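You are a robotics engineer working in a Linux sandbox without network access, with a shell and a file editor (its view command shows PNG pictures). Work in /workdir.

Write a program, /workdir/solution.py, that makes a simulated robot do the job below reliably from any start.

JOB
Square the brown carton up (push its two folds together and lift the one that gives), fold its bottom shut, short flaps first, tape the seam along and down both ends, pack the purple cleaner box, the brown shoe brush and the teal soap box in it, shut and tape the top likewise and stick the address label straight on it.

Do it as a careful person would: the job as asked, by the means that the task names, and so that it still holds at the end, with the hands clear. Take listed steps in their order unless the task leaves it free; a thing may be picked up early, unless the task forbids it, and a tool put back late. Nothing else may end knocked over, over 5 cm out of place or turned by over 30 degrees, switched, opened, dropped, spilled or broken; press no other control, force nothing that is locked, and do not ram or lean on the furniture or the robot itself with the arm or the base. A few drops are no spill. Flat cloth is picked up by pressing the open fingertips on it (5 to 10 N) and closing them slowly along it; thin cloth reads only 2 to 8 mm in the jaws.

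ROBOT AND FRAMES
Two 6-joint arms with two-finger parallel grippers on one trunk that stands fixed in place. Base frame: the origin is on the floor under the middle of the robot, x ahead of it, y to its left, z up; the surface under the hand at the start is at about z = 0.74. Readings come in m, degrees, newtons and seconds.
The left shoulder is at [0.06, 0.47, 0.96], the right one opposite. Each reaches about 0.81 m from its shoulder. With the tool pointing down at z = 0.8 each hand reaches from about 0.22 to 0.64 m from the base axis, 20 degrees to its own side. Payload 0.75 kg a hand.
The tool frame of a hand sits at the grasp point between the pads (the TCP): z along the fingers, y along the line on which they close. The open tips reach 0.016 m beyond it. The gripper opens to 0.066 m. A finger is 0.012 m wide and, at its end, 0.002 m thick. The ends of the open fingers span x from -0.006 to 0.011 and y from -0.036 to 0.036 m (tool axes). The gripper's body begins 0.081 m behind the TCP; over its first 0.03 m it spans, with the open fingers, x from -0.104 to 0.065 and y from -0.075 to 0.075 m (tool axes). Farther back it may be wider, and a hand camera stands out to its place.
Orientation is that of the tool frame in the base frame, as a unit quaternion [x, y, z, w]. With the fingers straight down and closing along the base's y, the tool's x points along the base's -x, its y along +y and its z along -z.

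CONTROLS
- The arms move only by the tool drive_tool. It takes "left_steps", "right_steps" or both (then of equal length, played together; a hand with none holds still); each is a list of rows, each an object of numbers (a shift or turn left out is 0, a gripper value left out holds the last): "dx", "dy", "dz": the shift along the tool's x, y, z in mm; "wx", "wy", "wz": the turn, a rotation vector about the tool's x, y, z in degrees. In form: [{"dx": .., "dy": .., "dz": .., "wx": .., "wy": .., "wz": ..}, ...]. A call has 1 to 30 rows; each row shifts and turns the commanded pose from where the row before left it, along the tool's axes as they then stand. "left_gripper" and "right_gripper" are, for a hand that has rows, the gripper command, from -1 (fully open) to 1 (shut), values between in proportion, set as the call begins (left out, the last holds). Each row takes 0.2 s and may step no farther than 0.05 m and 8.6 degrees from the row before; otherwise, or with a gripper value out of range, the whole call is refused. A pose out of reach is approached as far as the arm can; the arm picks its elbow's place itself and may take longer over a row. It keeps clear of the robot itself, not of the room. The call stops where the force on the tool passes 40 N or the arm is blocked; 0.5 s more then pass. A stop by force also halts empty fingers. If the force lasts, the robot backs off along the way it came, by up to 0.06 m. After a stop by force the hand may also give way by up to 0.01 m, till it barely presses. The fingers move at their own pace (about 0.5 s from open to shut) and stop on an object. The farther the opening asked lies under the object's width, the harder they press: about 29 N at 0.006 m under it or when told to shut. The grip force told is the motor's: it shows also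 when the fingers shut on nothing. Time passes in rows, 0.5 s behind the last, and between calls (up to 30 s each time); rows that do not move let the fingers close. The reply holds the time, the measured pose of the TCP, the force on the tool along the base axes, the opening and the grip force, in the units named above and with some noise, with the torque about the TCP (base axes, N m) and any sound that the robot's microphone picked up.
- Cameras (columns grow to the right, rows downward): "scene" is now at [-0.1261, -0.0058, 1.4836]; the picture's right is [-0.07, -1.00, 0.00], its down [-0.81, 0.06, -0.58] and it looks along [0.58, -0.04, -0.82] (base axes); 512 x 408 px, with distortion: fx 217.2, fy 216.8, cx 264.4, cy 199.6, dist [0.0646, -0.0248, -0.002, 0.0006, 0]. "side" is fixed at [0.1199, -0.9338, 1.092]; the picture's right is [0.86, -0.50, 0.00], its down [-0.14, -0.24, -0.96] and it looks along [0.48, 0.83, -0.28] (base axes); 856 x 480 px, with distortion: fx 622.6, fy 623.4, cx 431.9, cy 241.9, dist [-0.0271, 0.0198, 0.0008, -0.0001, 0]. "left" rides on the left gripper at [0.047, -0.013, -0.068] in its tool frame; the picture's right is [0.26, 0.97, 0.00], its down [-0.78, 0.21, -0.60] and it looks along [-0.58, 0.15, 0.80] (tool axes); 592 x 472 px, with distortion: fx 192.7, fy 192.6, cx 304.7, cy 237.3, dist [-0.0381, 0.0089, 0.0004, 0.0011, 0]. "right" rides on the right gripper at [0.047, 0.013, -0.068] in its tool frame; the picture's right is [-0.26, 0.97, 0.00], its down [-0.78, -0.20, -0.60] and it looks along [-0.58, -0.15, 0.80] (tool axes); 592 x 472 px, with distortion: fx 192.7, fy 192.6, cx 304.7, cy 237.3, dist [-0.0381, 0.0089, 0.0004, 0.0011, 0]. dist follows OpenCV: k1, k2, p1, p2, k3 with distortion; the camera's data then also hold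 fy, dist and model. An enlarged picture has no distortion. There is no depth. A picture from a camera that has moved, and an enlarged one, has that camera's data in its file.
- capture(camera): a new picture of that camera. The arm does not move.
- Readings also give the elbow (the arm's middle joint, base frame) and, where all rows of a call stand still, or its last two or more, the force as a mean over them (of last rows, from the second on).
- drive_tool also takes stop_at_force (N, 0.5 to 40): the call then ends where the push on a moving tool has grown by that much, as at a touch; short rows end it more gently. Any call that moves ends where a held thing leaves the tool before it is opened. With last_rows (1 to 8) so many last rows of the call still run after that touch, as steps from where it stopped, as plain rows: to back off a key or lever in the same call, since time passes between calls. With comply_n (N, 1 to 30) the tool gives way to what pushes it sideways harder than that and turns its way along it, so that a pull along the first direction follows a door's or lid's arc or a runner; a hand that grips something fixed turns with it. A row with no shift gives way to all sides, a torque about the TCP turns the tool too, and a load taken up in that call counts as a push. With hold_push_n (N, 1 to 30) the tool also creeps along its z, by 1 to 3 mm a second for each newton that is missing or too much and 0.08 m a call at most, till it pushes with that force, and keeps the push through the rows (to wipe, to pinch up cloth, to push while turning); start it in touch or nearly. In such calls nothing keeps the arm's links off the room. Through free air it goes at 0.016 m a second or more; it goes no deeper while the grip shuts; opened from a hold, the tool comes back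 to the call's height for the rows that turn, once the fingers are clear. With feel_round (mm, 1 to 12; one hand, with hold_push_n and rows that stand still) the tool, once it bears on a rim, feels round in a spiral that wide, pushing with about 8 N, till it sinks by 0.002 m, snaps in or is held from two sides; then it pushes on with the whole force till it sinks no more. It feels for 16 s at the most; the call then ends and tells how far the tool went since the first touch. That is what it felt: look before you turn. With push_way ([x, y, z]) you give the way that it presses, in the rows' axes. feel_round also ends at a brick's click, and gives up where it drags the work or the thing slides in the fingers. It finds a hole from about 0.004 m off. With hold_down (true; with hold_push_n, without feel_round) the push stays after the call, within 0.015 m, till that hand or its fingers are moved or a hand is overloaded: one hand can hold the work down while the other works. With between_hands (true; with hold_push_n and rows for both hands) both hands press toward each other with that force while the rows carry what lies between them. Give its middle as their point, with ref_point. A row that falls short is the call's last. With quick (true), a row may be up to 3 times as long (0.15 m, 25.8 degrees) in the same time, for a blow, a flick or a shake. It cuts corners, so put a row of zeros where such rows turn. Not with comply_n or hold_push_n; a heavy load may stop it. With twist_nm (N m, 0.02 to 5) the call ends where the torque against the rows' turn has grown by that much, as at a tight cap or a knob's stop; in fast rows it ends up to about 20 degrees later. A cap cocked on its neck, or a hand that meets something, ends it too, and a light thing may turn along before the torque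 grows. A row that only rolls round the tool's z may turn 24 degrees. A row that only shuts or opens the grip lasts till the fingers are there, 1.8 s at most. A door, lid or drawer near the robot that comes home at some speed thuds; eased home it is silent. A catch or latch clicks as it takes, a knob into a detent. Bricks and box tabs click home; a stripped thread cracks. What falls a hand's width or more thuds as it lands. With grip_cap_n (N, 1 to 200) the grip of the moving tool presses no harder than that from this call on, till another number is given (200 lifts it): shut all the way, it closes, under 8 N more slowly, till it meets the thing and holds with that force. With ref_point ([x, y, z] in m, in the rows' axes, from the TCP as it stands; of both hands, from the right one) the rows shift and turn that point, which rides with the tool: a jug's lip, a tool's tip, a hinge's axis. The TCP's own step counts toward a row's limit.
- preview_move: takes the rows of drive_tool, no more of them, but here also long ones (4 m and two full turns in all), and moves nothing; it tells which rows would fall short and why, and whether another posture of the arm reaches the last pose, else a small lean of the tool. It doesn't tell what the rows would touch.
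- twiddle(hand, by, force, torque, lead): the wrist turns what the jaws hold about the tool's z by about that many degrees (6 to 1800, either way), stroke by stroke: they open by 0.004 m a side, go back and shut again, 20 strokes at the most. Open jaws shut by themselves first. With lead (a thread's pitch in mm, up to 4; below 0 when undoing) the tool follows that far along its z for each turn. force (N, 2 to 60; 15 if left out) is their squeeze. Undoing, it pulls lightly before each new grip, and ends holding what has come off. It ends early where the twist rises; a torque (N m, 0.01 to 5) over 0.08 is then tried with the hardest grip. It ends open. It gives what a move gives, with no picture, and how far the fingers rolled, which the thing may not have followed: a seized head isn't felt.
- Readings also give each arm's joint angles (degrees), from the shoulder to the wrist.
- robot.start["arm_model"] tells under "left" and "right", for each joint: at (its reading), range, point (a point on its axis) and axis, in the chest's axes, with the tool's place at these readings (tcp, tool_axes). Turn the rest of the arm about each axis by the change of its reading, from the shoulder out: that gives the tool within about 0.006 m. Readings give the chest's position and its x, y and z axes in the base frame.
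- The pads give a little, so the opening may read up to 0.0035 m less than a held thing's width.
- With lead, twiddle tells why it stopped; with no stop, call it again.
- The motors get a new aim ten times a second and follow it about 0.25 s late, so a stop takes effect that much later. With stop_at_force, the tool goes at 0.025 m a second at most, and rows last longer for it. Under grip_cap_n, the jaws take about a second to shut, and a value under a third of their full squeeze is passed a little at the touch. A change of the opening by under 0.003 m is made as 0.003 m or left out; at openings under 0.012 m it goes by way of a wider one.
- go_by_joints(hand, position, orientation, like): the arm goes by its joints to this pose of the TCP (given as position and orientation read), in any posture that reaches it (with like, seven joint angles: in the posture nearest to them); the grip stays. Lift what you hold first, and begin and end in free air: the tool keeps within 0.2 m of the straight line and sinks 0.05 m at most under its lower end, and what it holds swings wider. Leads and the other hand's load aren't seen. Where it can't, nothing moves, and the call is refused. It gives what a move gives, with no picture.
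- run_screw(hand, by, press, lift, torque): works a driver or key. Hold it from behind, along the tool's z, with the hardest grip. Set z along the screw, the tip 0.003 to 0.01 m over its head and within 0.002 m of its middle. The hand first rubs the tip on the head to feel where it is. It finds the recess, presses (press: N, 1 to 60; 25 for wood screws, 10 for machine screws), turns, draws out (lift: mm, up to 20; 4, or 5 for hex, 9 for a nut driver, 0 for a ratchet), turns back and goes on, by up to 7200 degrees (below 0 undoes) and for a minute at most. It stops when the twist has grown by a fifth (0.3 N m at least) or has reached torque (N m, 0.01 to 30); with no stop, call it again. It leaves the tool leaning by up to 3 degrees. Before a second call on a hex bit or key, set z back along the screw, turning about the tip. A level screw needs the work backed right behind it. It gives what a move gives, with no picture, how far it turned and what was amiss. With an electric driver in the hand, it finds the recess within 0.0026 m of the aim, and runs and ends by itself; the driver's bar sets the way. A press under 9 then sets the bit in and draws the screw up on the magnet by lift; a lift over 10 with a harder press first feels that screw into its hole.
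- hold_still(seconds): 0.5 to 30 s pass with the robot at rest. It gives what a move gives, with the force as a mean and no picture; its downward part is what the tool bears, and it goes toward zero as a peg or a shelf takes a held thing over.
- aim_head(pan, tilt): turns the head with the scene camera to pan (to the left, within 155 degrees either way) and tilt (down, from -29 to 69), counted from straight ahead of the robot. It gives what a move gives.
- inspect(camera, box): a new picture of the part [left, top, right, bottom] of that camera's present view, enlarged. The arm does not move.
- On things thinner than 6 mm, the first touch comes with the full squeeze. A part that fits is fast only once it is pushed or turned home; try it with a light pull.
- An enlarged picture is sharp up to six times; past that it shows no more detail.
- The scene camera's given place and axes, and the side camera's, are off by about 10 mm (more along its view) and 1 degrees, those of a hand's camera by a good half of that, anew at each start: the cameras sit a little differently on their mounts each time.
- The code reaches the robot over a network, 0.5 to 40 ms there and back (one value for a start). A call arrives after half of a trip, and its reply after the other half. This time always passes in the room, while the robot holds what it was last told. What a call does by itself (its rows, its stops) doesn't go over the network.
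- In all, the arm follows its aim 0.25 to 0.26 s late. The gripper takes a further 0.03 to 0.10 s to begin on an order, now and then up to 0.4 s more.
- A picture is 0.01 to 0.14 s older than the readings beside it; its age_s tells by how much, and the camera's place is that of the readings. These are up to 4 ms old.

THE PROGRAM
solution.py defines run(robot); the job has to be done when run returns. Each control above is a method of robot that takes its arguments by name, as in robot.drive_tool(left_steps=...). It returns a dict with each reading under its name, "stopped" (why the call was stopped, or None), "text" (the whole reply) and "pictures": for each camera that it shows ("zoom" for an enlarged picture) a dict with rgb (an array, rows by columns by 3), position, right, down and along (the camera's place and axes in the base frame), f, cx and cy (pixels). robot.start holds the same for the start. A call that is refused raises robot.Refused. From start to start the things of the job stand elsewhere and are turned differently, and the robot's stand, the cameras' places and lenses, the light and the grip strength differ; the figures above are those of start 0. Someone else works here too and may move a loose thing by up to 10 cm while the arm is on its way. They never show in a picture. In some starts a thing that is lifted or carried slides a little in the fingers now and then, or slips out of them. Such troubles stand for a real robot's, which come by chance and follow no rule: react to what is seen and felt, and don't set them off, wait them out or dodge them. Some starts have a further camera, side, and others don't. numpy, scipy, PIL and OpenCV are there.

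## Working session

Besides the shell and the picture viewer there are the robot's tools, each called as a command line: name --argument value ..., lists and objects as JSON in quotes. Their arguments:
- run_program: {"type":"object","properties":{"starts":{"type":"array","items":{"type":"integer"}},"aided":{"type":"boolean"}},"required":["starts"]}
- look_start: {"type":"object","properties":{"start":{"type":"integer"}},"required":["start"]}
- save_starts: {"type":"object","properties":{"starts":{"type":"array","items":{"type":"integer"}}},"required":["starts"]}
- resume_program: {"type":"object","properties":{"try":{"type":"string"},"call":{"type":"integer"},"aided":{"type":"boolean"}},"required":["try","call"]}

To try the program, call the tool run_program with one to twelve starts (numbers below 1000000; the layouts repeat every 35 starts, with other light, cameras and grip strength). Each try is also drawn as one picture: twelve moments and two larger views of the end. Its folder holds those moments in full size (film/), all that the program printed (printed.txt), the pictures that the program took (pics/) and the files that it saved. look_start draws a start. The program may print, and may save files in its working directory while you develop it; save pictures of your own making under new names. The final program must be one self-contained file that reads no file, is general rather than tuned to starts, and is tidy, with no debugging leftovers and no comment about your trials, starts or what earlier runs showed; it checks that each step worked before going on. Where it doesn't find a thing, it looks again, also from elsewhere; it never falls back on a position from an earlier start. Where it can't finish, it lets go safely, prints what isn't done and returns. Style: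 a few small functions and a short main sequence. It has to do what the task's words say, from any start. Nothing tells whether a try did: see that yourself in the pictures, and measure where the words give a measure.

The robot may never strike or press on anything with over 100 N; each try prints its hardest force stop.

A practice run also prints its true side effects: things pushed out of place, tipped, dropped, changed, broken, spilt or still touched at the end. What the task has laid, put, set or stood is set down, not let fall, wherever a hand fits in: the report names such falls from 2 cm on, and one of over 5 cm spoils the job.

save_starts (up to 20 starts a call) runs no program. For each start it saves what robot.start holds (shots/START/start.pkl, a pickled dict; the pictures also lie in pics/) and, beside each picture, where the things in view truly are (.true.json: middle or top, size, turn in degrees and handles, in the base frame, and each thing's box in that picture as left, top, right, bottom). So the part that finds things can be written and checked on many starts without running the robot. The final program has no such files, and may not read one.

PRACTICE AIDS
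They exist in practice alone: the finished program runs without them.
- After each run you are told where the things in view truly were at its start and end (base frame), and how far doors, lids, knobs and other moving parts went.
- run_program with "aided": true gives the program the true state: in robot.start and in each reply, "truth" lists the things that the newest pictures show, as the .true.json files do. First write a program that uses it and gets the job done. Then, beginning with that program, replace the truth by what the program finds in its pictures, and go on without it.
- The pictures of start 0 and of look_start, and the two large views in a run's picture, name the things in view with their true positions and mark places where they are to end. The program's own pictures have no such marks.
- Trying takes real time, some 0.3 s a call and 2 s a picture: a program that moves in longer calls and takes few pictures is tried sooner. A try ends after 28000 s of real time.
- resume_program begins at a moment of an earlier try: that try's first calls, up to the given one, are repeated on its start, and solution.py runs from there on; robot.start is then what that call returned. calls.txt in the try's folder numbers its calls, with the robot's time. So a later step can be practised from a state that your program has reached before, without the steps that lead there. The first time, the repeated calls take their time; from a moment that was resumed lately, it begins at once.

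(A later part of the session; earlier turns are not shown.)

```bash
cd /workdir; cat src/c_view.py src/d_things.py src/e_eyes.py
```

```text
# ------------------------------------------------------------------ pictures

MAT, PALE, DARK, CARD, TAPE, RED, PURPLE, TEAL, WOOD = range(9)
HUES = {MAT: (-.15, .155), PALE: (0, .02), CARD: (.195, -.305), TAPE: (.42, -.72), RED: (1.0, -.05),
        PURPLE: (.1, .52), TEAL: (-.62, .06), WOOD: (.31, -.13)}    # log(red/green), log(blue/green)
WHITE_OVER_MAT = vec(1.77, 1.52, 1.30)


def white_of(rgb, otherwise):
    """How a white surface shows in this picture, judged by the blue mat."""
    r, g, b = cv2.blur(rgb, (5, 5)).reshape(-1, 3).T.astype(float)
    blue = (b > r * 1.17) & (b > g * 1.03) & (g > r * 1.06) & (g < r * 1.45) & (b > 85)
    if blue.mean() < .03:
        return otherwise
    return np.median(np.stack([r, g, b], 1)[blue], 0) * WHITE_OVER_MAT


def disc(radius):
    return cv2.getStructuringElement(cv2.MORPH_ELLIPSE, (2 * max(1, round(radius)) + 1,) * 2)


class View:
    """A picture with its camera and the kind of colour of each pixel."""

    def __init__(self, picture, white=vec(220, 220, 220)):
        self.rgb = picture["rgb"]
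        self.origin = vec(*picture["position"])
        self.axes = np.column_stack([picture[k] for k in ("right", "down", "along")])
        self.focal = vec(picture["f"], picture.get("fy", picture["f"]))
        self.centre = vec(picture["cx"], picture["cy"])
        self.size = vec(*self.rgb.shape[1::-1])
        if picture.get("dist") is not None:
            K = np.array([[self.focal[0], 0, self.centre[0]], [0, self.focal[1], self.centre[1]], [0, 0, 1]])
            self.rgb = cv2.undistort(self.rgb, K, vec(*picture["dist"]))
        self.white = white_of(self.rgb, white)
        colour = (cv2.GaussianBlur(self.rgb.astype(np.float32), (0, 0), .9) + 2) / self.white
        self.light = colour.mean(2)
        self.hue = np.log(colour[..., ::2] / colour[..., 1:2])
        away = [((self.hue - h) ** 2).sum(2) for h in HUES.values()]
        self.kind = np.array(list(HUES))[np.argmin(away, 0)]
        self.kind[(self.kind == WOOD) & (self.light > .45)] = CARD
        for kind, least in ((PALE, .52), (MAT, .34)):
            self.kind[(self.kind == kind) & (self.light < least)] = DARK
        self.kind[self.light < .08] = DARK

    def corrected(self, fix):
        """This view with its camera shifted by fix[:3] and turned by fix[3:]."""
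        view = copy.copy(self)
        view.origin, view.axes = self.origin + fix[:3], turn(fix[3:]) @ self.axes
        return view

    def project(self, points):
        seen = (points - self.origin) @ self.axes
        return seen[..., :2] / np.maximum(seen[..., 2:], .005) * self.focal + self.centre

    def scale(self, point):
        """Pixels to the metre at this point."""
        return self.focal[0] / max((point - self.origin) @ self.axes[:, 2], .03)

    def on_level(self, pixel, z):
        ray = self.axes @ np.append((pixel - self.centre) / self.focal, 1)
        return self.origin + ray * (z - self.origin[2]) / ray[2]

    def sample(self, image, points):
        columns, rows = np.clip(np.round(self.project(points)), 0, self.size - 1).astype(int).T
        return image[rows, columns].T

    def votes(self, pro, contra, fill=0):
        """+1 where the colour speaks for a thing, -1 where against it, 0 where it may be hidden."""
        yes = np.isin(self.kind, pro).astype(np.uint8)
        yes = cv2.morphologyEx(yes, cv2.MORPH_CLOSE, disc(fill)) if fill else yes
        return np.where(yes, 1, -1 * np.isin(self.kind, contra)).astype(np.float32)

    def outline(self, solids):
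        """The silhouette of some convex solids, each given by its corners."""
        mask = np.zeros(self.kind.shape, np.uint8)
        for corners in solids:
            pixels = np.round(np.clip(self.project(corners), -4000, 4000) * 16).astype(np.int32)
            cv2.fillConvexPoly(mask, cv2.convexHull(pixels), 1, cv2.LINE_8, 4)
        return mask

    def score(self, votes, solids):
        return cv2.sumElems(votes * self.outline(solids))[0]


def climb(score, start, steps, rounds=5):
    """Pattern search for the highest score, with steps that halve from round to round."""
    x, best, steps = vec(*start), score(vec(*start)), np.diag(vec(*steps))
    for _ in range(rounds):
        for _ in range(20):
            before = x
            for step in steps:
                for sign in (1, -1):
                    value = score(x + sign * step)
                    if value > best:
                        x, best = x + sign * step, value
                        break
            if x is before:
                break
            stride = x - before
            while (value := score(x + stride)) > best:
                x, best = x + stride, value
        steps = steps / 2
    return x


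def best_shift(votes, template, reach):
    """The shift in pixels, up to reach, at which the template gathers the most votes, and their sum."""
    left, top, width, height = cv2.boundingRect((template != 0).astype(np.uint8))
    if not width:
        return vec(0, 0), 0
    reach = int(reach)
    area = np.pad(votes, reach)[top:top + height + 2 * reach, left:left + width + 2 * reach]
    match = cv2.matchTemplate(area, template[top:top + height, left:left + width].astype(np.float32), cv2.TM_CCORR)
    _, best, _, at = cv2.minMaxLoc(match)
    return vec(*at) - reach, best


# ------------------------------------------------------------------ the things and their shapes

HALF_LENGTH, HALF_WIDTH, FLAP, CARD_THICKNESS = .110, .075, .075, .004
SHORT_HINGE, LONG_HINGE = .042, .046        # from the middle of the walls' height
HALF_TUBE = LONG_HINGE + FLAP


@dataclass(frozen=True)
class Thing:
    """Something on the table: the middle of its footprint, its yaw, its size and its colours."""
    x: float
    y: float
    yaw: float
    size: tuple = (0, 0, 0)
    colours: tuple = ()
    name: str = ""
    yaws = range(-90, 90, 15)               # the ways it may be turned
    background = (MAT, PALE, CARD)          # colours that it is seen against
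    loose = ()                              # what else about it can change

    def at(self, along=0.0, across=0.0, z=TABLE):
        u, w = heading(self.yaw)
        return vec(self.x, self.y, z) + u * along + w * across

    def place(self, points):
        return points @ rot_z(self.yaw).T + self.at()

    def moved(self, by):
        return replace(self, x=self.x + by[0], y=self.y + by[1])

    def is_at(self, other, distance, angle):
        return math.hypot(self.x - other.x, self.y - other.y) < distance and abs(self.yaw - other.yaw) < angle

    def toward(self, other, part):
        return replace(self.moved((other.at() - self.at()) * part), yaw=self.yaw + (other.yaw - self.yaw) * part)

    def solids(self):
        length, width, height = self.size
        return [self.place(cuboid((-length / 2, length / 2), (-width / 2, width / 2), (0, height)))]

    def points(self):
        """Points all over the block that it takes up."""
        sides = [np.linspace(-side / 2, side / 2, 2 + int(side / .012)) for side in self.size]
        return self.place(cuboid(*sides) + UP * self.size[2] / 2)

    def distance(self, points):
        """How far the nearest of these points is from its footprint; below 0 inside."""
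        out = np.abs((points - self.at()) @ rot_z(self.yaw))[:, :2] - vec(*self.size[:2]) / 2
        return (np.linalg.norm(np.maximum(out, 0), axis=1) + np.minimum(out.max(1), 0)).min(initial=1.0)


def tube(shear, upper, lower):
    """The carton's walls and flaps round its middle, z along its opening. Flaps: near, far, left, right."""
    u, across = vec(1, 0, 0), vec(cos(shear), sin(shear), 0)
    end_out, side_out = vec(sin(shear), -cos(shear), 0), vec(0, 1, 0)
    walls = [(-u * HALF_LENGTH, across * HALF_WIDTH, -end_out, SHORT_HINGE),
             (u * HALF_LENGTH, across * HALF_WIDTH, end_out, SHORT_HINGE),
             (across * HALF_WIDTH, u * HALF_LENGTH, side_out, LONG_HINGE),
             (-across * HALF_WIDTH, u * HALF_LENGTH, -side_out, LONG_HINGE)]
    half, solids = CARD_THICKNESS / 2, []
    for (inner, span, out, hinge), *angles in zip(walls, upper, lower):
        middle = inner + out * half
        solids.append(middle + CORNERS @ [span, out * half, UP * hinge])
        for end, angle in zip((UP, -UP), angles):
            way, normal = end * cos(angle) - out * sin(angle), end * sin(angle) + out * cos(angle)
            solids.append(middle + end * hinge + way * FLAP / 2 + CORNERS @ [span * .985, normal * half, way * FLAP / 2])
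    return solids


@dataclass(frozen=True)
class Sleeve(Thing):
    """The carton lying on its front wall, placed by that wall; shear is 2 when flat and 90 when square."""
    colours: tuple = (CARD,)
    name: str = "carton"
    shear: float = 2.0
    yaws = range(-140, -39, 10)

    @property
    def loose(self):
        return ("shear",) if self.shear > 2 else ()

    def centre(self):
        return self.at(HALF_WIDTH * cos(self.shear), 0, TABLE + CARD_THICKNESS + HALF_WIDTH * sin(self.shear))

    def solids(self):
        return [s @ (rot_z(self.yaw) @ rot_x(90)).T + self.centre() for s in tube(self.shear, (0,) * 4, (0,) * 4)]

    def flat(self):
        """The block that it takes up when flat."""
        return Thing(*self.at(HALF_WIDTH)[:2], self.yaw, (2 * (HALF_LENGTH + HALF_WIDTH), 2 * HALF_TUBE, .013))


@dataclass(frozen=True)
class Box(Thing):
    """The carton with an end up: on its open top flaps (legs), or on its shut bottom. Flaps fold in up to 90."""
    size: tuple = (.228, .158, .096)
    colours: tuple = (CARD, TAPE)
    name: str = "carton"
    legs: bool = True
    near: float = 0.0
    far: float = 0.0
    left: float = 0.0
    right: float = 0.0
    yaws = range(-130, 50, 10)

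    @property
    def loose(self):
        return tuple(flap for flap in ("near", "far", "left", "right") if getattr(self, flap) < 80)

    @property
    def middle(self):
        return TABLE + LONG_HINGE + (FLAP if self.legs else .001)

    @property
    def top(self):
        return self.middle + LONG_HINGE + CARD_THICKNESS / 2

    def solids(self):
        parts = tube(90, (self.near, self.far, self.left, self.right), (0 if self.legs else 90,) * 4)
        return [self.place(s + UP * (self.middle - TABLE)) for s in parts]

    def on_flap(self, flap, angle, radius, off):
        """A point this far from an upper flap's hinge and off its outer face, and the way that the flap folds."""
        u, w = heading(self.yaw)
        inward = {"near": u, "far": -u, "left": -w, "right": w}[flap]
        half, hinge = (HALF_LENGTH, SHORT_HINGE) if flap in ("near", "far") else (HALF_WIDTH, LONG_HINGE)
        way, normal = UP * cos(angle) + inward * sin(angle), UP * sin(angle) - inward * cos(angle)
        return self.at(z=self.middle + hinge) - inward * half + way * radius + normal * off, inward


GUN_HEIGHT = .029                           # of its middle plane, as it lies on its side
ROLLER = vec(.1415, -.0505, 0)              # gun axes: x to the nose, y to the roll's side, z out of the roll
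GUN_GRIP = vec(-.05, -.0176, -.002)
HANDLE = cuboid((-.151, -.025), (-.0262, -.0102), (-.014, .018))
ROLL = cylinder(.037, .007, .053, (-.023, .025))
HUB = cylinder(.037, .007, .0365, (.026,))
NOSE = cylinder(*ROLLER[:2], .0125, (-.023, .025))


@dataclass(frozen=True)
class Gun(Thing):
    colours: tuple = (TAPE, RED)
    name: str = "tape gun"
    yaws = range(-180, 180, 12)

    def solids(self):
        return [self.place(part + UP * GUN_HEIGHT) for part in (HANDLE, ROLL)]

    def points(self):
        handle = np.vstack(np.linspace(HANDLE[:4], HANDLE[4:], 12))
        return self.place(np.vstack([handle, ROLL, NOSE]) + UP * GUN_HEIGHT)


@dataclass(frozen=True)
class Label(Thing):
    size: tuple = (.09, .06, .075)          # its height is that at which it lies
    colours: tuple = (PALE,)
    name: str = "label"
    yaws = range(-50, 51, 10)
    background = (MAT, CARD, DARK)

    def solids(self):
        return [super().solids()[0][1::2]]

    def with_feeder(self):
        """Points all over the label and the feeder that it sticks out of."""
        feeder = Thing(*self.at(.038)[:2], self.yaw, (.118, .12, .075))
        return np.vstack([self.points(), feeder.points()])


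@dataclass(frozen=True)
class Brush(Thing):
    def solids(self):
        """Only its wooden back shows clearly."""
        return [self.place(cuboid((-.05, .05), (-.0175, .0175), (0, .018)))]


CLEANER = Thing(.4, .15, 0, (.135, .042, .042), (PURPLE,), "cleaner box")
BRUSH = Brush(.4, .15, 0, (.104, .04, .033), (WOOD,), "shoe brush")
SOAP = Thing(.4, .15, 0, (.07, .045, .028), (TEAL,), "soap box")


def hand_clearance(pose, width, points):
    """How far the nearest of these points is from the hand with this opening; below 0 inside."""
    x, y, z = ((points - pose[0]) @ pose[1]).T
    taper = np.clip((.016 - z) / .055, 0, 1)
    fingers = np.max([np.abs(x - .002) - .006 - .02 * taper, np.abs(y) - width / 2 - .002 - .023 * taper, z - .016], 0)
    rail = np.max([np.abs(x) - .03, np.abs(y) - .075, z + .081, -.11 - z], 0)
    cameras = np.max([x - .062, -.11 - x, np.abs(y) - .03, z + .072, -.145 - z], 0)
    return np.min([fingers, rail, cameras], initial=1.0)


# ------------------------------------------------------------------ finding things

FINGER = {side: np.array([(x, side * y, z) for z, xs, ys in ((.016, (-.0013, .0087), (0,)),
                                                             (-.014, (-.012, .0137), (.002, .014)))
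                          for x in xs for y in ys]) + vec(0, side * OPEN / 2, 0) for side in (1, -1)}


def middle_of(thing):
    corners = np.vstack(thing.solids())
    return (corners.min(0) + corners.max(0)) / 2


def votes_for(view, thing):
    contra = [kind for kind in thing.background if kind not in thing.colours]
    return view.votes(thing.colours, contra, .004 * view.scale(middle_of(thing)))


def ringed(view, thing):
    """A template that is +1 on the thing's silhouette and -1 on a ring round it."""
    mask = view.outline(thing.solids())
    return 2.0 * mask - cv2.dilate(mask, disc(min(.009 * view.scale(middle_of(thing)), 15)))


def fitted(view, guess):
    """The thing near this guess whose silhouette fits the picture best."""
    votes, names = votes_for(view, guess), ("x", "y", "yaw") + guess.loose
    start = vec(*(getattr(guess, name) for name in names))

    def thing(values):
        return replace(guess, **dict(zip(names, values.tolist())))

    def score(values):
        return view.score(votes, thing(values).solids()) - 3 * np.abs(values - start)[3:].sum()

    return thing(climb(score, start, (.006, .006, 3) + (8,) * len(guess.loose)))


def searched(view, guess, reach):
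    """The best place and yaw for a thing within this distance of the guess."""
    votes, middle, found = votes_for(view, guess), middle_of(guess), []
    for yaw in guess.yaws:
        thing = replace(guess, yaw=yaw)
        shift, score = best_shift(votes, ringed(view, thing), min(reach * view.scale(middle), 400))
        found.append((score, thing.moved(view.on_level(view.project(middle) + shift, middle[2]) - middle)))
    best = [fitted(view, thing) for _, thing in sorted(found, key=lambda item: -item[0])[:2]]
    return max(best, key=lambda thing: agreement(view, thing))


def agreement(view, thing):
    """1 where the picture shows just this silhouette, near 0 or below where it does not bear it out."""
    votes, template = votes_for(view, thing), ringed(view, thing)
    pixels = view.project(np.vstack(thing.solids()))
    inside, ring = votes[template > 0], votes[template < 0]
    if (pixels < 0).any() or (pixels > view.size).any() or not len(ring) or (inside > 0).mean() < .3:
        return -1.0
    return 1 - 4 * (inside < 0).sum() / (inside != 0).sum() - 1.5 * (ring > 0).mean()


def fingertips(view, pose, reach):
    """Those of the two open fingertips that show clearly: each one's place in the tool's frame, and its pixel."""
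    votes = np.where(view.kind == DARK, 1, -1).astype(np.float32)
    tips = {side: FINGER[side][:2].mean(0) for side in FINGER}
    scale, templates = view.scale(pose[0]), {}
    for side, tip in tips.items():
        window = np.zeros(view.kind.shape, np.uint8)
        cv2.circle(window, np.int32(view.project(pose[0] + pose[1] @ tip)).tolist(), int(.015 * scale), 1, -1)
        templates[side] = window * (2.0 * view.outline([FINGER[side] @ pose[1].T + pose[0]]) - 1)
    rough, _ = best_shift(votes, sum(templates.values()), reach * scale)
    found = []
    for side, template in templates.items():
        shift, score = best_shift(votes, np.roll(template, rough[::-1].astype(int), (0, 1)), .007 * scale)
        if score > .8 * np.abs(template).sum():
            found.append((tips[side], view.project(pose[0] + pose[1] @ tips[side]) + rough + shift))
    return found


class Eyes:
    """The head camera, held still, and the cameras on the hands."""

    def __init__(self, rig):
        self.rig, self.robot, self.fix = rig, rig.robot, np.zeros(6)
        self.mount = {hand: np.zeros(3) for hand in SIDE}       # errors of the hand cameras' places
        self.robot.aim_head(pan=0, tilt=52)
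        self.whole = View(self.robot.capture(camera="scene")["pictures"]["scene"])

    def look(self, point, radius):
        """An enlarged picture of the surroundings of a point."""
        whole = self.whole
        half = whole.size * min(.5, radius * whole.scale(point) / whole.size[0])
        middle = np.clip(whole.project(point), half, whole.size - half)
        reply = self.robot.inspect(camera="scene", box=np.r_[middle - half, middle + half].astype(int).tolist())
        return View(reply["pictures"]["zoom"], whole.white).corrected(self.fix)

    def from_hand(self, hand):
        reply = self.rig.reply = self.robot.capture(camera=hand)
        view, (p, R) = View(reply["pictures"][hand], self.whole.white), self.rig.pose(hand)
        read = Rotation.from_quat(reply[f"{hand}_orientation"]).as_matrix()
        view.origin = p + R @ (read.T @ (view.origin - reply[f"{hand}_position"]) + self.mount[hand])
        view.axes = R @ read.T @ view.axes
        return view

    def views(self, thing):
        """Pictures that may show a thing: a close one, a wide one, and what the hands see."""
        radius = np.ptp(np.vstack(thing.solids()), axis=0).max() * .65 + .11
        yield self.look(middle_of(thing), radius)
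        yield self.look(middle_of(thing), .55)
        for hand in SIDE:
            yield self.from_hand(hand)

    def find(self, guess, reach=.3):
        """The thing as it is now; it is looked for where it was, then all round, then from the hands."""
        for number, view in enumerate(self.views(guess)):
            thing = fitted(view, guess)
            if agreement(view, thing) < .7:
                thing = max(thing, searched(view, guess, reach), key=lambda t: agreement(view, t))
            if agreement(view, thing) > .45:
                closer = next(self.views(thing)) if number else view
                again = fitted(closer, thing)
                return again if agreement(closer, again) > .45 else thing
        raise Failed(f"the {guess.name} is not to be seen")


def gun_in_tool(sag, skew, *shift):
    """The gun's pose in the tool's frame, once it has sagged about the jaws' axis and slewed between them."""
    axes = rot_y(-sag) @ rot_x(180) @ rot_z(-skew)
    return vec(*shift) - axes @ GUN_GRIP, axes


def held_gun(view, pose):
    """The place of the roller and the gun's axes in the tool's frame, as the hand's camera shows them."""
    reddish = (view.hue[..., 0] > .2) & (view.hue.sum(2) > .17) & (view.light > .06)
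    red = np.where(reddish, 1, -1).astype(np.float32)
    whole = np.maximum(red, view.votes((TAPE,), (MAT, PALE)))

    def parts(values, *solids):
        p, R = gun_in_tool(*values)
        return [(solid @ R.T + p) @ pose[1].T + pose[0] for solid in solids]

    def score(values):
        return view.score(red, parts(values, HANDLE, HUB)) + .3 * view.score(whole, parts(values, ROLL))

    rough = sorted(itertools.product(range(0, 61, 5), (-5, 3, 11), (-.01, .005, .02), (0,), (.006,)), key=score)
    best = max((climb(score, start, (2, 2, .003, .001, .002)) for start in rough[-4:]), key=score)
    if view.score(red, parts(best, HANDLE, HUB)) < .6 * view.outline(parts(best, HANDLE, HUB)).sum():
        raise Failed("the tape gun does not sit right in the hand")
    p, R = gun_in_tool(*best)
    return p + R @ ROLLER, R
```

```bash
cd /workdir; cat src/f_calibrate.py src/g_job.py src/h_goods.py src/i_erect.py
```

```text
# ------------------------------------------------------------------ calibration

SHOWN = [   # fingertip x, y, z and the tool's azimuth, tilt and roll for the left hand; the right one mirrors it
    (.24, .13, 1.05, -140, 15, -135), (.28, .09, .90, -140, 25, -135), (.40, .21, .90, -140, 15, -150),
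    (.40, .15, .90, -180, 25, -15), (.35, .21, .92, -140, 80, 0), (.34, .09, .92, -80, 55, 75),
    (.24, .17, 1.0, -100, 90, 120), (.29, .08, .96, -40, 90, 135), (.24, .12, 1.04, -40, 75, -180)]
SPREAD = np.r_[.007, .007, .01, 1, 1, 1, (1, 1, 1, 2.5, 1.5, 3.5) * 2]    # of the camera's and the joints' errors


def shown_pose(hand, x, y, z, azimuth, tilt, roll):
    toward = heading(SIDE[hand] * azimuth)[0]
    return by_tip(vec(x, SIDE[hand] * y, z), frame(tilted(toward, tilt), -toward) @ rot_z(SIDE[hand] * roll))


def errors_from(sightings):
    """The errors of the head camera and of the joints that best explain where the fingertips were seen."""
    def misses(x):
        errors = x * SPREAD
        offsets, result = {LEFT: errors[6:12], RIGHT: errors[12:]}, []
        for hand, joints, tip, pixel, view in sightings:
            p, R = forward(hand, joints + offsets[hand])
            result.append((view.corrected(errors[:6]).project(p + R @ tip) - pixel) / view.scale(p) / .001)
        return np.concatenate(result)

    x = np.zeros(len(SPREAD))
    for softness in (20, 5, 2, 2):
        weights = np.repeat(1 / np.sqrt(1 + (misses(x).reshape(-1, 2) ** 2).sum(1) / softness ** 2), 2)
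        x = least_squares(lambda x: np.r_[misses(x) * weights, x], x, method="lm", max_nfev=80).x
    return x * SPREAD


def calibrate_mount(eyes, hand):
    """Finds how a hand's camera sits, from where it sees the fingertips."""
    view, (p, R) = eyes.from_hand(hand), eyes.rig.pose(hand)
    tips = fingertips(view, (p, R), .015)
    if len(tips) == 2:
        def misses(by):
            return np.concatenate([view.project(p + R @ (tip - by)) - pixel for tip, pixel in tips] + [by / .005])

        eyes.mount[hand] = eyes.mount[hand] + least_squares(misses, np.zeros(3)).x


def calibrate(rig, eyes):
    """Shows the open fingertips to the head camera in some postures and corrects the camera and the arms."""
    sightings = []
    for place in SHOWN:
        rig.swing({hand: shown_pose(hand, *place) for hand in SIDE})
        for hand, arm in rig.arms.items():
            view = eyes.look(rig.pose(hand)[0], .12)
            sightings += [(hand, arm.reading(rig.reply), tip, pixel, view)
                          for tip, pixel in fingertips(view, rig.pose(hand), .035)]
    if len(sightings) < 12:
        raise Failed("the fingertips are not to be seen")
    errors = errors_from(sightings)
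    eyes.fix = errors[:6]
    for arm, offset in zip(rig.arms.values(), (errors[6:12], errors[12:])):
        arm.joints, arm.offset = arm.joints + offset - arm.offset, offset


# ------------------------------------------------------------------ the table and what stands on it

class Job:
    """The robot, and what is known of the things."""

    def __init__(self, robot):
        self.robot, self.rig = robot, Rig(robot)
        self.eyes = Eyes(self.rig)
        self.edge = self.clutter = self.label = self.gun = self.carton = None
        self.goods = {}                     # those that still lie on the table
        self.put_back = None                # how to be rid of what the hands hold

    def find_carton(self, guess=None):
        self.carton = self.eyes.find(guess or self.carton)
        return self.carton

    def approach(self, thing, hover, **how):
        """Brings the hands to hover(thing) and returns the thing as seen then; follows it if it was moved."""
        for _ in range(4):
            self.rig.swing(hover(thing), **how)
            before, thing = thing, self.eyes.find(thing)
            if thing.is_at(before, .012, 8):
                return thing
        raise Failed(f"the {thing.name} does not stay put")

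    def obstacles(self, but):
        """Points on everything on the table but this thing."""
        carton = self.carton.flat() if isinstance(self.carton, Sleeve) else self.carton
        things = [thing for thing in (carton, *self.goods.values()) if thing.name != but.name]
        return np.vstack([self.clutter, self.label.with_feeder(), *(thing.points() for thing in things)])


def front_edge(view):
    """The x at which the table begins: there the picture gets bright."""
    xs = np.arange(.17, .42, .003)
    light = view.sample(view.light, cuboid(xs, np.arange(-.5, .1, .02), (TABLE,)))
    level = np.percentile(light.reshape(len(xs), -1), 25, axis=1)
    return xs[2:-2][np.argmax(level[4:] - level[:-4])]


def clutter_in(view, edge):
    """Points over those parts of the left side of the table that are not bare."""
    covered = cv2.morphologyEx(1 - np.isin(view.kind, (MAT, PALE)).astype(np.uint8), cv2.MORPH_OPEN, disc(3))
    grid = cuboid(np.arange(edge + .02, .66, .01), np.arange(.2, .8, .01), (TABLE,))
    return grid[(view.sample(covered, grid) > 0) & np.isin(view.sample(view.kind, grid), (TEAL, DARK, TAPE, RED))]


def survey(job):
    rig, eyes = job.rig, job.eyes
    calibrate_mount(eyes, RIGHT)
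    for hand in SIDE:
        rig.jump(hand, REST[hand])
    rig.grip(dict.fromkeys(SIDE, OPEN))
    calibrate_mount(eyes, RIGHT)
    calibrate(rig, eyes)
    rig.swing(REST)
    left, middle, right = (eyes.look(vec(.45, y, TABLE), .44) for y in (.45, .1, -.33))
    job.edge = front_edge(right)
    job.clutter = clutter_in(left, job.edge) + UP * .04
    job.label = eyes.find(searched(middle, Label(.57, .1, 0), .25))
    job.goods = {good.name: eyes.find(searched(middle, good, .3)) for good in (CLEANER, BRUSH, SOAP)}
    job.gun = eyes.find(searched(right, Gun(.45, -.45, 0), .3))
    job.find_carton(searched(right, Sleeve(.45, -.15, -90), .3))


def squaring_spot(job):
    """Where the flat carton lies well for both hands, clear of the gun."""
    gun = job.gun.points()
    for y in np.arange(-.11, .1, .01):
        spot = Sleeve(job.edge + .105, y, -90)
        hand = at_fold(spot, RIGHT, 35, .28, -.005)
        if spot.flat().distance(gun) > .025 and hand_clearance(hand, OPEN, gun) > .015:
            break
    return spot


def work_spot(job):
    """Where the carton stands to be taped and packed, with room for the gun and for taking the label."""
    feeder = job.label.with_feeder()
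    for y in np.arange(-.03, -.105, -.01):
        spot = Box(job.edge + .118, y, -20)
        gun_lane = Thing(*spot.at(.14)[:2], spot.yaw, (.11, .08, 0))
        shut = replace(spot, legs=False).points()
        if (min(spot.distance(feeder), gun_lane.distance(feeder)) > .02
                and hand_clearance(label_pinch(job.label), .03, shut) > .012):
            break
    return spot


# ------------------------------------------------------------------ the goods

PACKING = {     # its place along and across the carton; the hand's lean and shift along it, and its tilt to the side
    CLEANER.name: ((0, -.041), (15, 0), 15),
    BRUSH.name: ((-.048, .017), (0, .016), 0),
    SOAP.name: ((.056, .017), (28, -.012), 0)}
CARRY = .15


def holding(good, lean, shift, tilt=0):
    """The left hand across one of the goods."""
    u = heading(good.yaw)[0]
    tips = good.at(shift, 0, TABLE + max(.01, good.size[2] - .024))
    return by_tip(tips, turn(-u * tilt) @ frame(tilted(u, lean), -u))


def opening_for(good):
    return min(good.size[1] + .018, OPEN)


def grasp_room(good, hold, obstacles):
    """The clearance of the open hand on its way down to this grasp; below 0 if it can't be had."""
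    pose = holding(good, *hold)
    if not reachable(LEFT, pose) or not reachable(LEFT, leaning(LEFT, shifted(pose, UP * CARRY))):
        return -1.0
    return min(hand_clearance(shifted(pose, UP * up), opening_for(good), obstacles) for up in (0, .025, .05))


def best_grasp(job, good, holds):
    """Of these holds, taken from either end, the first with enough room: its room, the thing so turned, the hold."""
    obstacles = job.obstacles(good)
    ends = [replace(good, yaw=wrap(good.yaw + 45 + half) - 45) for half in (0, 180)]
    ends.sort(key=lambda end: abs(end.yaw + 45))
    return max(((min(grasp_room(end, hold, obstacles), .005), end, hold) for hold in holds for end in ends),
               key=lambda grasp: grasp[0])


def any_grasp(job, good):
    shifts = (0, good.size[0] / 4, -good.size[0] / 4)
    return best_grasp(job, good, [(lean, shift) for shift in shifts for lean in (0, 15, 28)])


def take_good(job, good, choose):
    """Picks a thing up with the grasp that choose(thing) gives; returns the thing as it lay, and the hold."""
    rig = job.rig

    def hover(thing):
        _, end, hold = choose(thing)
        return raised({LEFT: holding(end, *hold)}, .11)

    job.goods[good.name] = job.approach(good, hover, jaws={LEFT: opening_for(good)})
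    clearance, good, hold = choose(job.goods[good.name])
    if clearance < 0:
        raise Failed(f"there is no room for the hand round the {good.name}")
    grasp = {LEFT: holding(good, *hold)}
    rig.swing(raised(grasp, .045), settle=True)
    rig.move(grasp, step=.015, settle=True)
    rig.take([LEFT], good.size[1] * .55, good.size[1] + .006)
    job.put_back = lambda: set_down(job, good, grasp)
    rig.move(raised(grasp, .04), raised(grasp, CARRY), step=.03)
    return good, hold


def set_down(job, good, place, slack=.018):
    rig = job.rig
    rig.swing(raised(place, CARRY))
    rig.move(raised(place, .035), step=.025, settle=True)
    rig.move(place, step=.006)
    if rig.width(LEFT) < good.size[1] / 2 or rig.lag(LEFT) > .02:
        raise Failed(f"the {good.name} did not get to its place")
    job.put_back = None
    rig.grip({LEFT: min(rig.width(LEFT) + slack, OPEN)})
    rig.move(backed(place, .05), raised(backed(place, .09), .07), step=.03)


def parking_spot(job, good, hold):
    """A free place to the left of the work, from which the thing can be taken for packing."""
    obstacles = job.obstacles(good)
    left_hand = Thing(*squaring_spot(job).at(-.19)[:2], 0, (.12, .17, 0))
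    places = itertools.product(np.arange(job.edge + .05, .58, .02), np.arange(.26, .76, .01), (0, -90, 90))
    for x, y, yaw in sorted(places, key=lambda p: math.hypot(p[0] - .4, p[1] - .25) + abs(p[2] + 45) / 3000):
        spot = replace(good, x=x, y=y, yaw=yaw)
        points = spot.points()
        if (np.all(points.min(0)[:2] > (job.edge + .025, .24)) and left_hand.distance(points) > 0
                and spot.distance(obstacles) > .03
                and min(grasp_room(spot, how, obstacles) for how in (hold, PACKING[good.name][1])) > .008):
            return spot
    raise Failed(f"there is no free place for the {good.name}")


def draw_out(job, good):
    """Draws a thing that the jaws can't get round away from the label feeder, with a fingertip on its top."""
    rig, away = job.rig, -heading(job.label.yaw)[0]

    def on_top(thing):
        return {LEFT: leaning(LEFT, by_tip(thing.at(z=TABLE + thing.size[2]), frame(tilted(-away, 13), away)))}

    good = job.approach(good, lambda thing: raised(backed(on_top(thing), .09), away * .02), jaws={LEFT: 0})
    rig.move(backed(on_top(good), .015), step=.02, settle=True)
    pressed = raised(on_top(good), -.008)
    drawn = raised(pressed, away * (.035 + good.size[0] / 2))
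    rig.move(pressed, step=.005)
    rig.move(drawn, step=.01)
    rig.move(raised(drawn, .12))
    job.goods[good.name] = job.eyes.find(good.moved(away * .05))


def park(job, name):
    good = job.goods[name] = job.eyes.find(job.goods[name])
    if any_grasp(job, good)[0] < .002:
        draw_out(job, good)
    good, hold = take_good(job, job.goods[name], lambda thing: any_grasp(job, thing))
    spot = parking_spot(job, good, hold)
    set_down(job, good, raised({LEFT: holding(spot, *hold)}, .001))
    job.goods[name] = spot


def clear_table(job):
    """Moves the goods out of the way of the carton, the most accessible first."""
    waiting = list(job.goods)
    while waiting:
        name = max(waiting, key=lambda name: any_grasp(job, job.goods[name])[0])
        attempt(job, park, name)
        waiting.remove(name)


def pack(job, name):
    (along, across), hold, tilt = PACKING[name]
    job.goods[name] = job.eyes.find(job.goods[name])
    if best_grasp(job, job.goods[name], [hold])[0] < .002:
        park(job, name)
    box = job.find_carton()
    good, _ = take_good(job, job.goods[name], lambda thing: best_grasp(job, thing, [hold]))
    job.rig.move(raised({LEFT: job.rig.goal(LEFT)}, .05))
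    box = job.find_carton()
    spot = replace(good, x=box.at(along, across)[0], y=box.at(along, across)[1], yaw=box.yaw)
    set_down(job, good, raised({LEFT: holding(spot, *hold, tilt)}, .01 + .02 * sin(tilt)), slack=.009)
    del job.goods[name]


# ------------------------------------------------------------------ squaring the carton and standing it up

def both(pose_of):
    return {hand: pose_of(hand) for hand in SIDE}


def pressing_flat(sleeve):
    u, v = heading(sleeve.yaw)
    return {RIGHT: leaning(RIGHT, by_tip(sleeve.at(.085, 0, TABLE + .013), frame(-UP, -v)))}


def slide_flat(job):
    """Slides the flat carton to where both folds are free, with the open fingertips pressed on it."""
    rig, spot = job.rig, squaring_spot(job)
    for _ in range(4):
        if job.find_carton().is_at(spot, .012, 5):
            return
        sleeve = job.approach(job.carton, lambda s: raised(pressing_flat(s), .1), jaws={RIGHT: OPEN})
        clear_of_feeder = replace(sleeve.toward(spot, .3), x=spot.x + (sleeve.x - spot.x) * .3)
        rig.move(raised(pressing_flat(sleeve), .01), step=.03)
        rig.move(raised(pressing_flat(sleeve), -.022), step=.006)
        rig.move(*(raised(pressing_flat(s), -.022) for s in (clear_of_feeder, spot)), step=.015)
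        rig.move(raised(pressing_flat(spot), .14))
        job.carton = spot
    if not job.find_carton().is_at(spot, .025, 10):
        raise Failed("the flat carton does not slide to its place")


def at_fold(sleeve, hand, tilt, along, height):
    """The shut left fingers, or the lower of the open right ones, pointing at a fold of the lying carton."""
    u, v = heading(sleeve.yaw)
    R = frame(tilted(SIDE[hand] * u, tilt), -v)
    return by_tip(sleeve.at(along, 0, TABLE + height) + R[:, 1] * (OPEN / 2 if hand == RIGHT else 0), R)


def shearing(sleeve, shear, lift, slack=0.0):
    """The left hand as a stop at one fold, and the right one on the arc of the fold that gives."""
    tilt, along, height = (np.interp(shear, (18, 40, 60, 90, 100, 108, 124), values) for values in (
        (40, 40, 45, 62, 62, 62, 62), (-.104, -.109, -.114, -.114, -.12, -.17, -.28),
        (.002, .002, .004, .03, .03, .07, .14)))
    radius, press = np.interp(shear, (15, 60), (.15, .146)) + slack, np.interp(shear, (15, 40, 70), (.01, .006, .002))
    return {LEFT: at_fold(sleeve, LEFT, tilt, along - slack, height + lift[LEFT]),
            RIGHT: at_fold(sleeve, RIGHT, 35, HALF_LENGTH + radius * cos(shear) - press,
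                           .004 + radius * sin(shear) + lift[RIGHT])}


def beside_folds(sleeve, height):
    return {LEFT: at_fold(sleeve, LEFT, 40, -.128, height), RIGHT: at_fold(sleeve, RIGHT, 35, .278, height)}


def feel_table(rig, sleeve):
    """How much higher than reckoned each fingertip meets the table."""
    rig.move(beside_folds(sleeve, .012), step=.02, settle=True)
    rig.move(beside_folds(sleeve, -.007), step=.003)
    return {hand: rig.pose(hand)[0][2] - pose[0][2] for hand, pose in beside_folds(sleeve, 0).items()}


def square_up(job):
    """Pushes the folds together, lifts the right one, and bends the carton past square, as it springs back."""
    rig = job.rig
    if job.find_carton(replace(job.carton, shear=job.carton.shear + 1)).shear < 12:
        job.carton = replace(job.carton, shear=2)
        slide_flat(job)
    sleeve = job.approach(job.carton, lambda s: beside_folds(s, .1), jaws={LEFT: 0, RIGHT: OPEN})
    lift, first = feel_table(rig, sleeve), min(sleeve.shear, 80)
    rig.move(beside_folds(sleeve, .012 + .15 * sin(first - 2)) | {LEFT: beside_folds(sleeve, .01)[LEFT]}, step=.02)
    rig.move(shearing(sleeve, first, lift, .02), step=.015, settle=True)
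    rig.move(*(shearing(sleeve, first + more, lift) for more in (0, 5, 10, 16, 23)), step=.007)
    if rig.lag(LEFT) + rig.lag(RIGHT) > .026:
        raise Failed("the folds do not give")
    job.carton = replace(sleeve, shear=60)
    rig.move(*(shearing(sleeve, shear, lift) for shear in range(36, 141, 8) if shear > first + 23), step=.018)
    rig.wait(12)
    rig.move(*({RIGHT: shearing(sleeve, shear, lift, slack)[RIGHT]} for shear, slack in (
        (128, .014), (115, .024), (100, .03), (85, .04), (65, .09))), step=.025)
    if not 80 < job.find_carton(replace(sleeve, shear=90)).shear < 104:
        raise Failed("the carton is not square")


def pinching(pivot, yaw, upright, dip, back=0.0):
    """Both hands on the short bottom flaps of the carton, turned up so far about the far edge of its front wall."""
    u, v, up = (rot_z(yaw) @ rot_x(-upright)).T
    middle, way = pivot - v * (HALF_TUBE + .095 + back) + up * .079, v * cos(dip) - up * sin(dip)
    return both(lambda hand: by_tip(middle - SIDE[hand] * u * .112, frame(way + SIDE[hand] * u * .2, -up)))


def far_edge(sleeve):
    return sleeve.at(HALF_WIDTH * cos(sleeve.shear), HALF_TUBE)


def least_dip(sleeve):
    """How steeply the hands must point down to keep off the robot's platform."""
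    for dip in range(34, 66, 2):
        if all(reachable(*hand) for hand in pinching(far_edge(sleeve), sleeve.yaw, 0, dip, .03).items()):
            break
    return dip


def stand_up(job):
    """Stands the carton on its top flaps."""
    rig, spot = job.rig, Box(job.edge + .115, -.01, -90)
    rig.move({hand: shifted(pose, UP * max(0, 1.0 - pose[0][2])) for hand, pose in rig.goals().items()})
    sleeve = job.approach(job.carton, lambda s: raised(pinching(far_edge(s), s.yaw, 0, least_dip(s), .035), .15),
                          jaws=dict.fromkeys(SIDE, .04))
    start, end, dip = far_edge(sleeve), spot.at(0, -.079), least_dip(sleeve)
    rig.move(pinching(start, sleeve.yaw, 0, dip, .035), settle=True)
    rig.move(pinching(start, sleeve.yaw, 0, dip), step=.012, settle=True)
    rig.take(SIDE, .001, .008)
    path = [pinching(start + (end - start) * part + UP * .025, sleeve.toward(spot, part).yaw, 80 * part, dip)
            for part in np.linspace(0, 1, 7)]
    job.put_back = lambda: rig.move(path[0], raised(path[0], -.02), step=.02)
    rig.move(*path, step=.025, settle=True)
    rig.move(raised(path[-1], -.025), step=.005)
    job.put_back = None
    rig.grip(dict.fromkeys(SIDE, .04))
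    rig.move(raised(path[-1], .045), step=.02)
    job.find_carton(spot)
```

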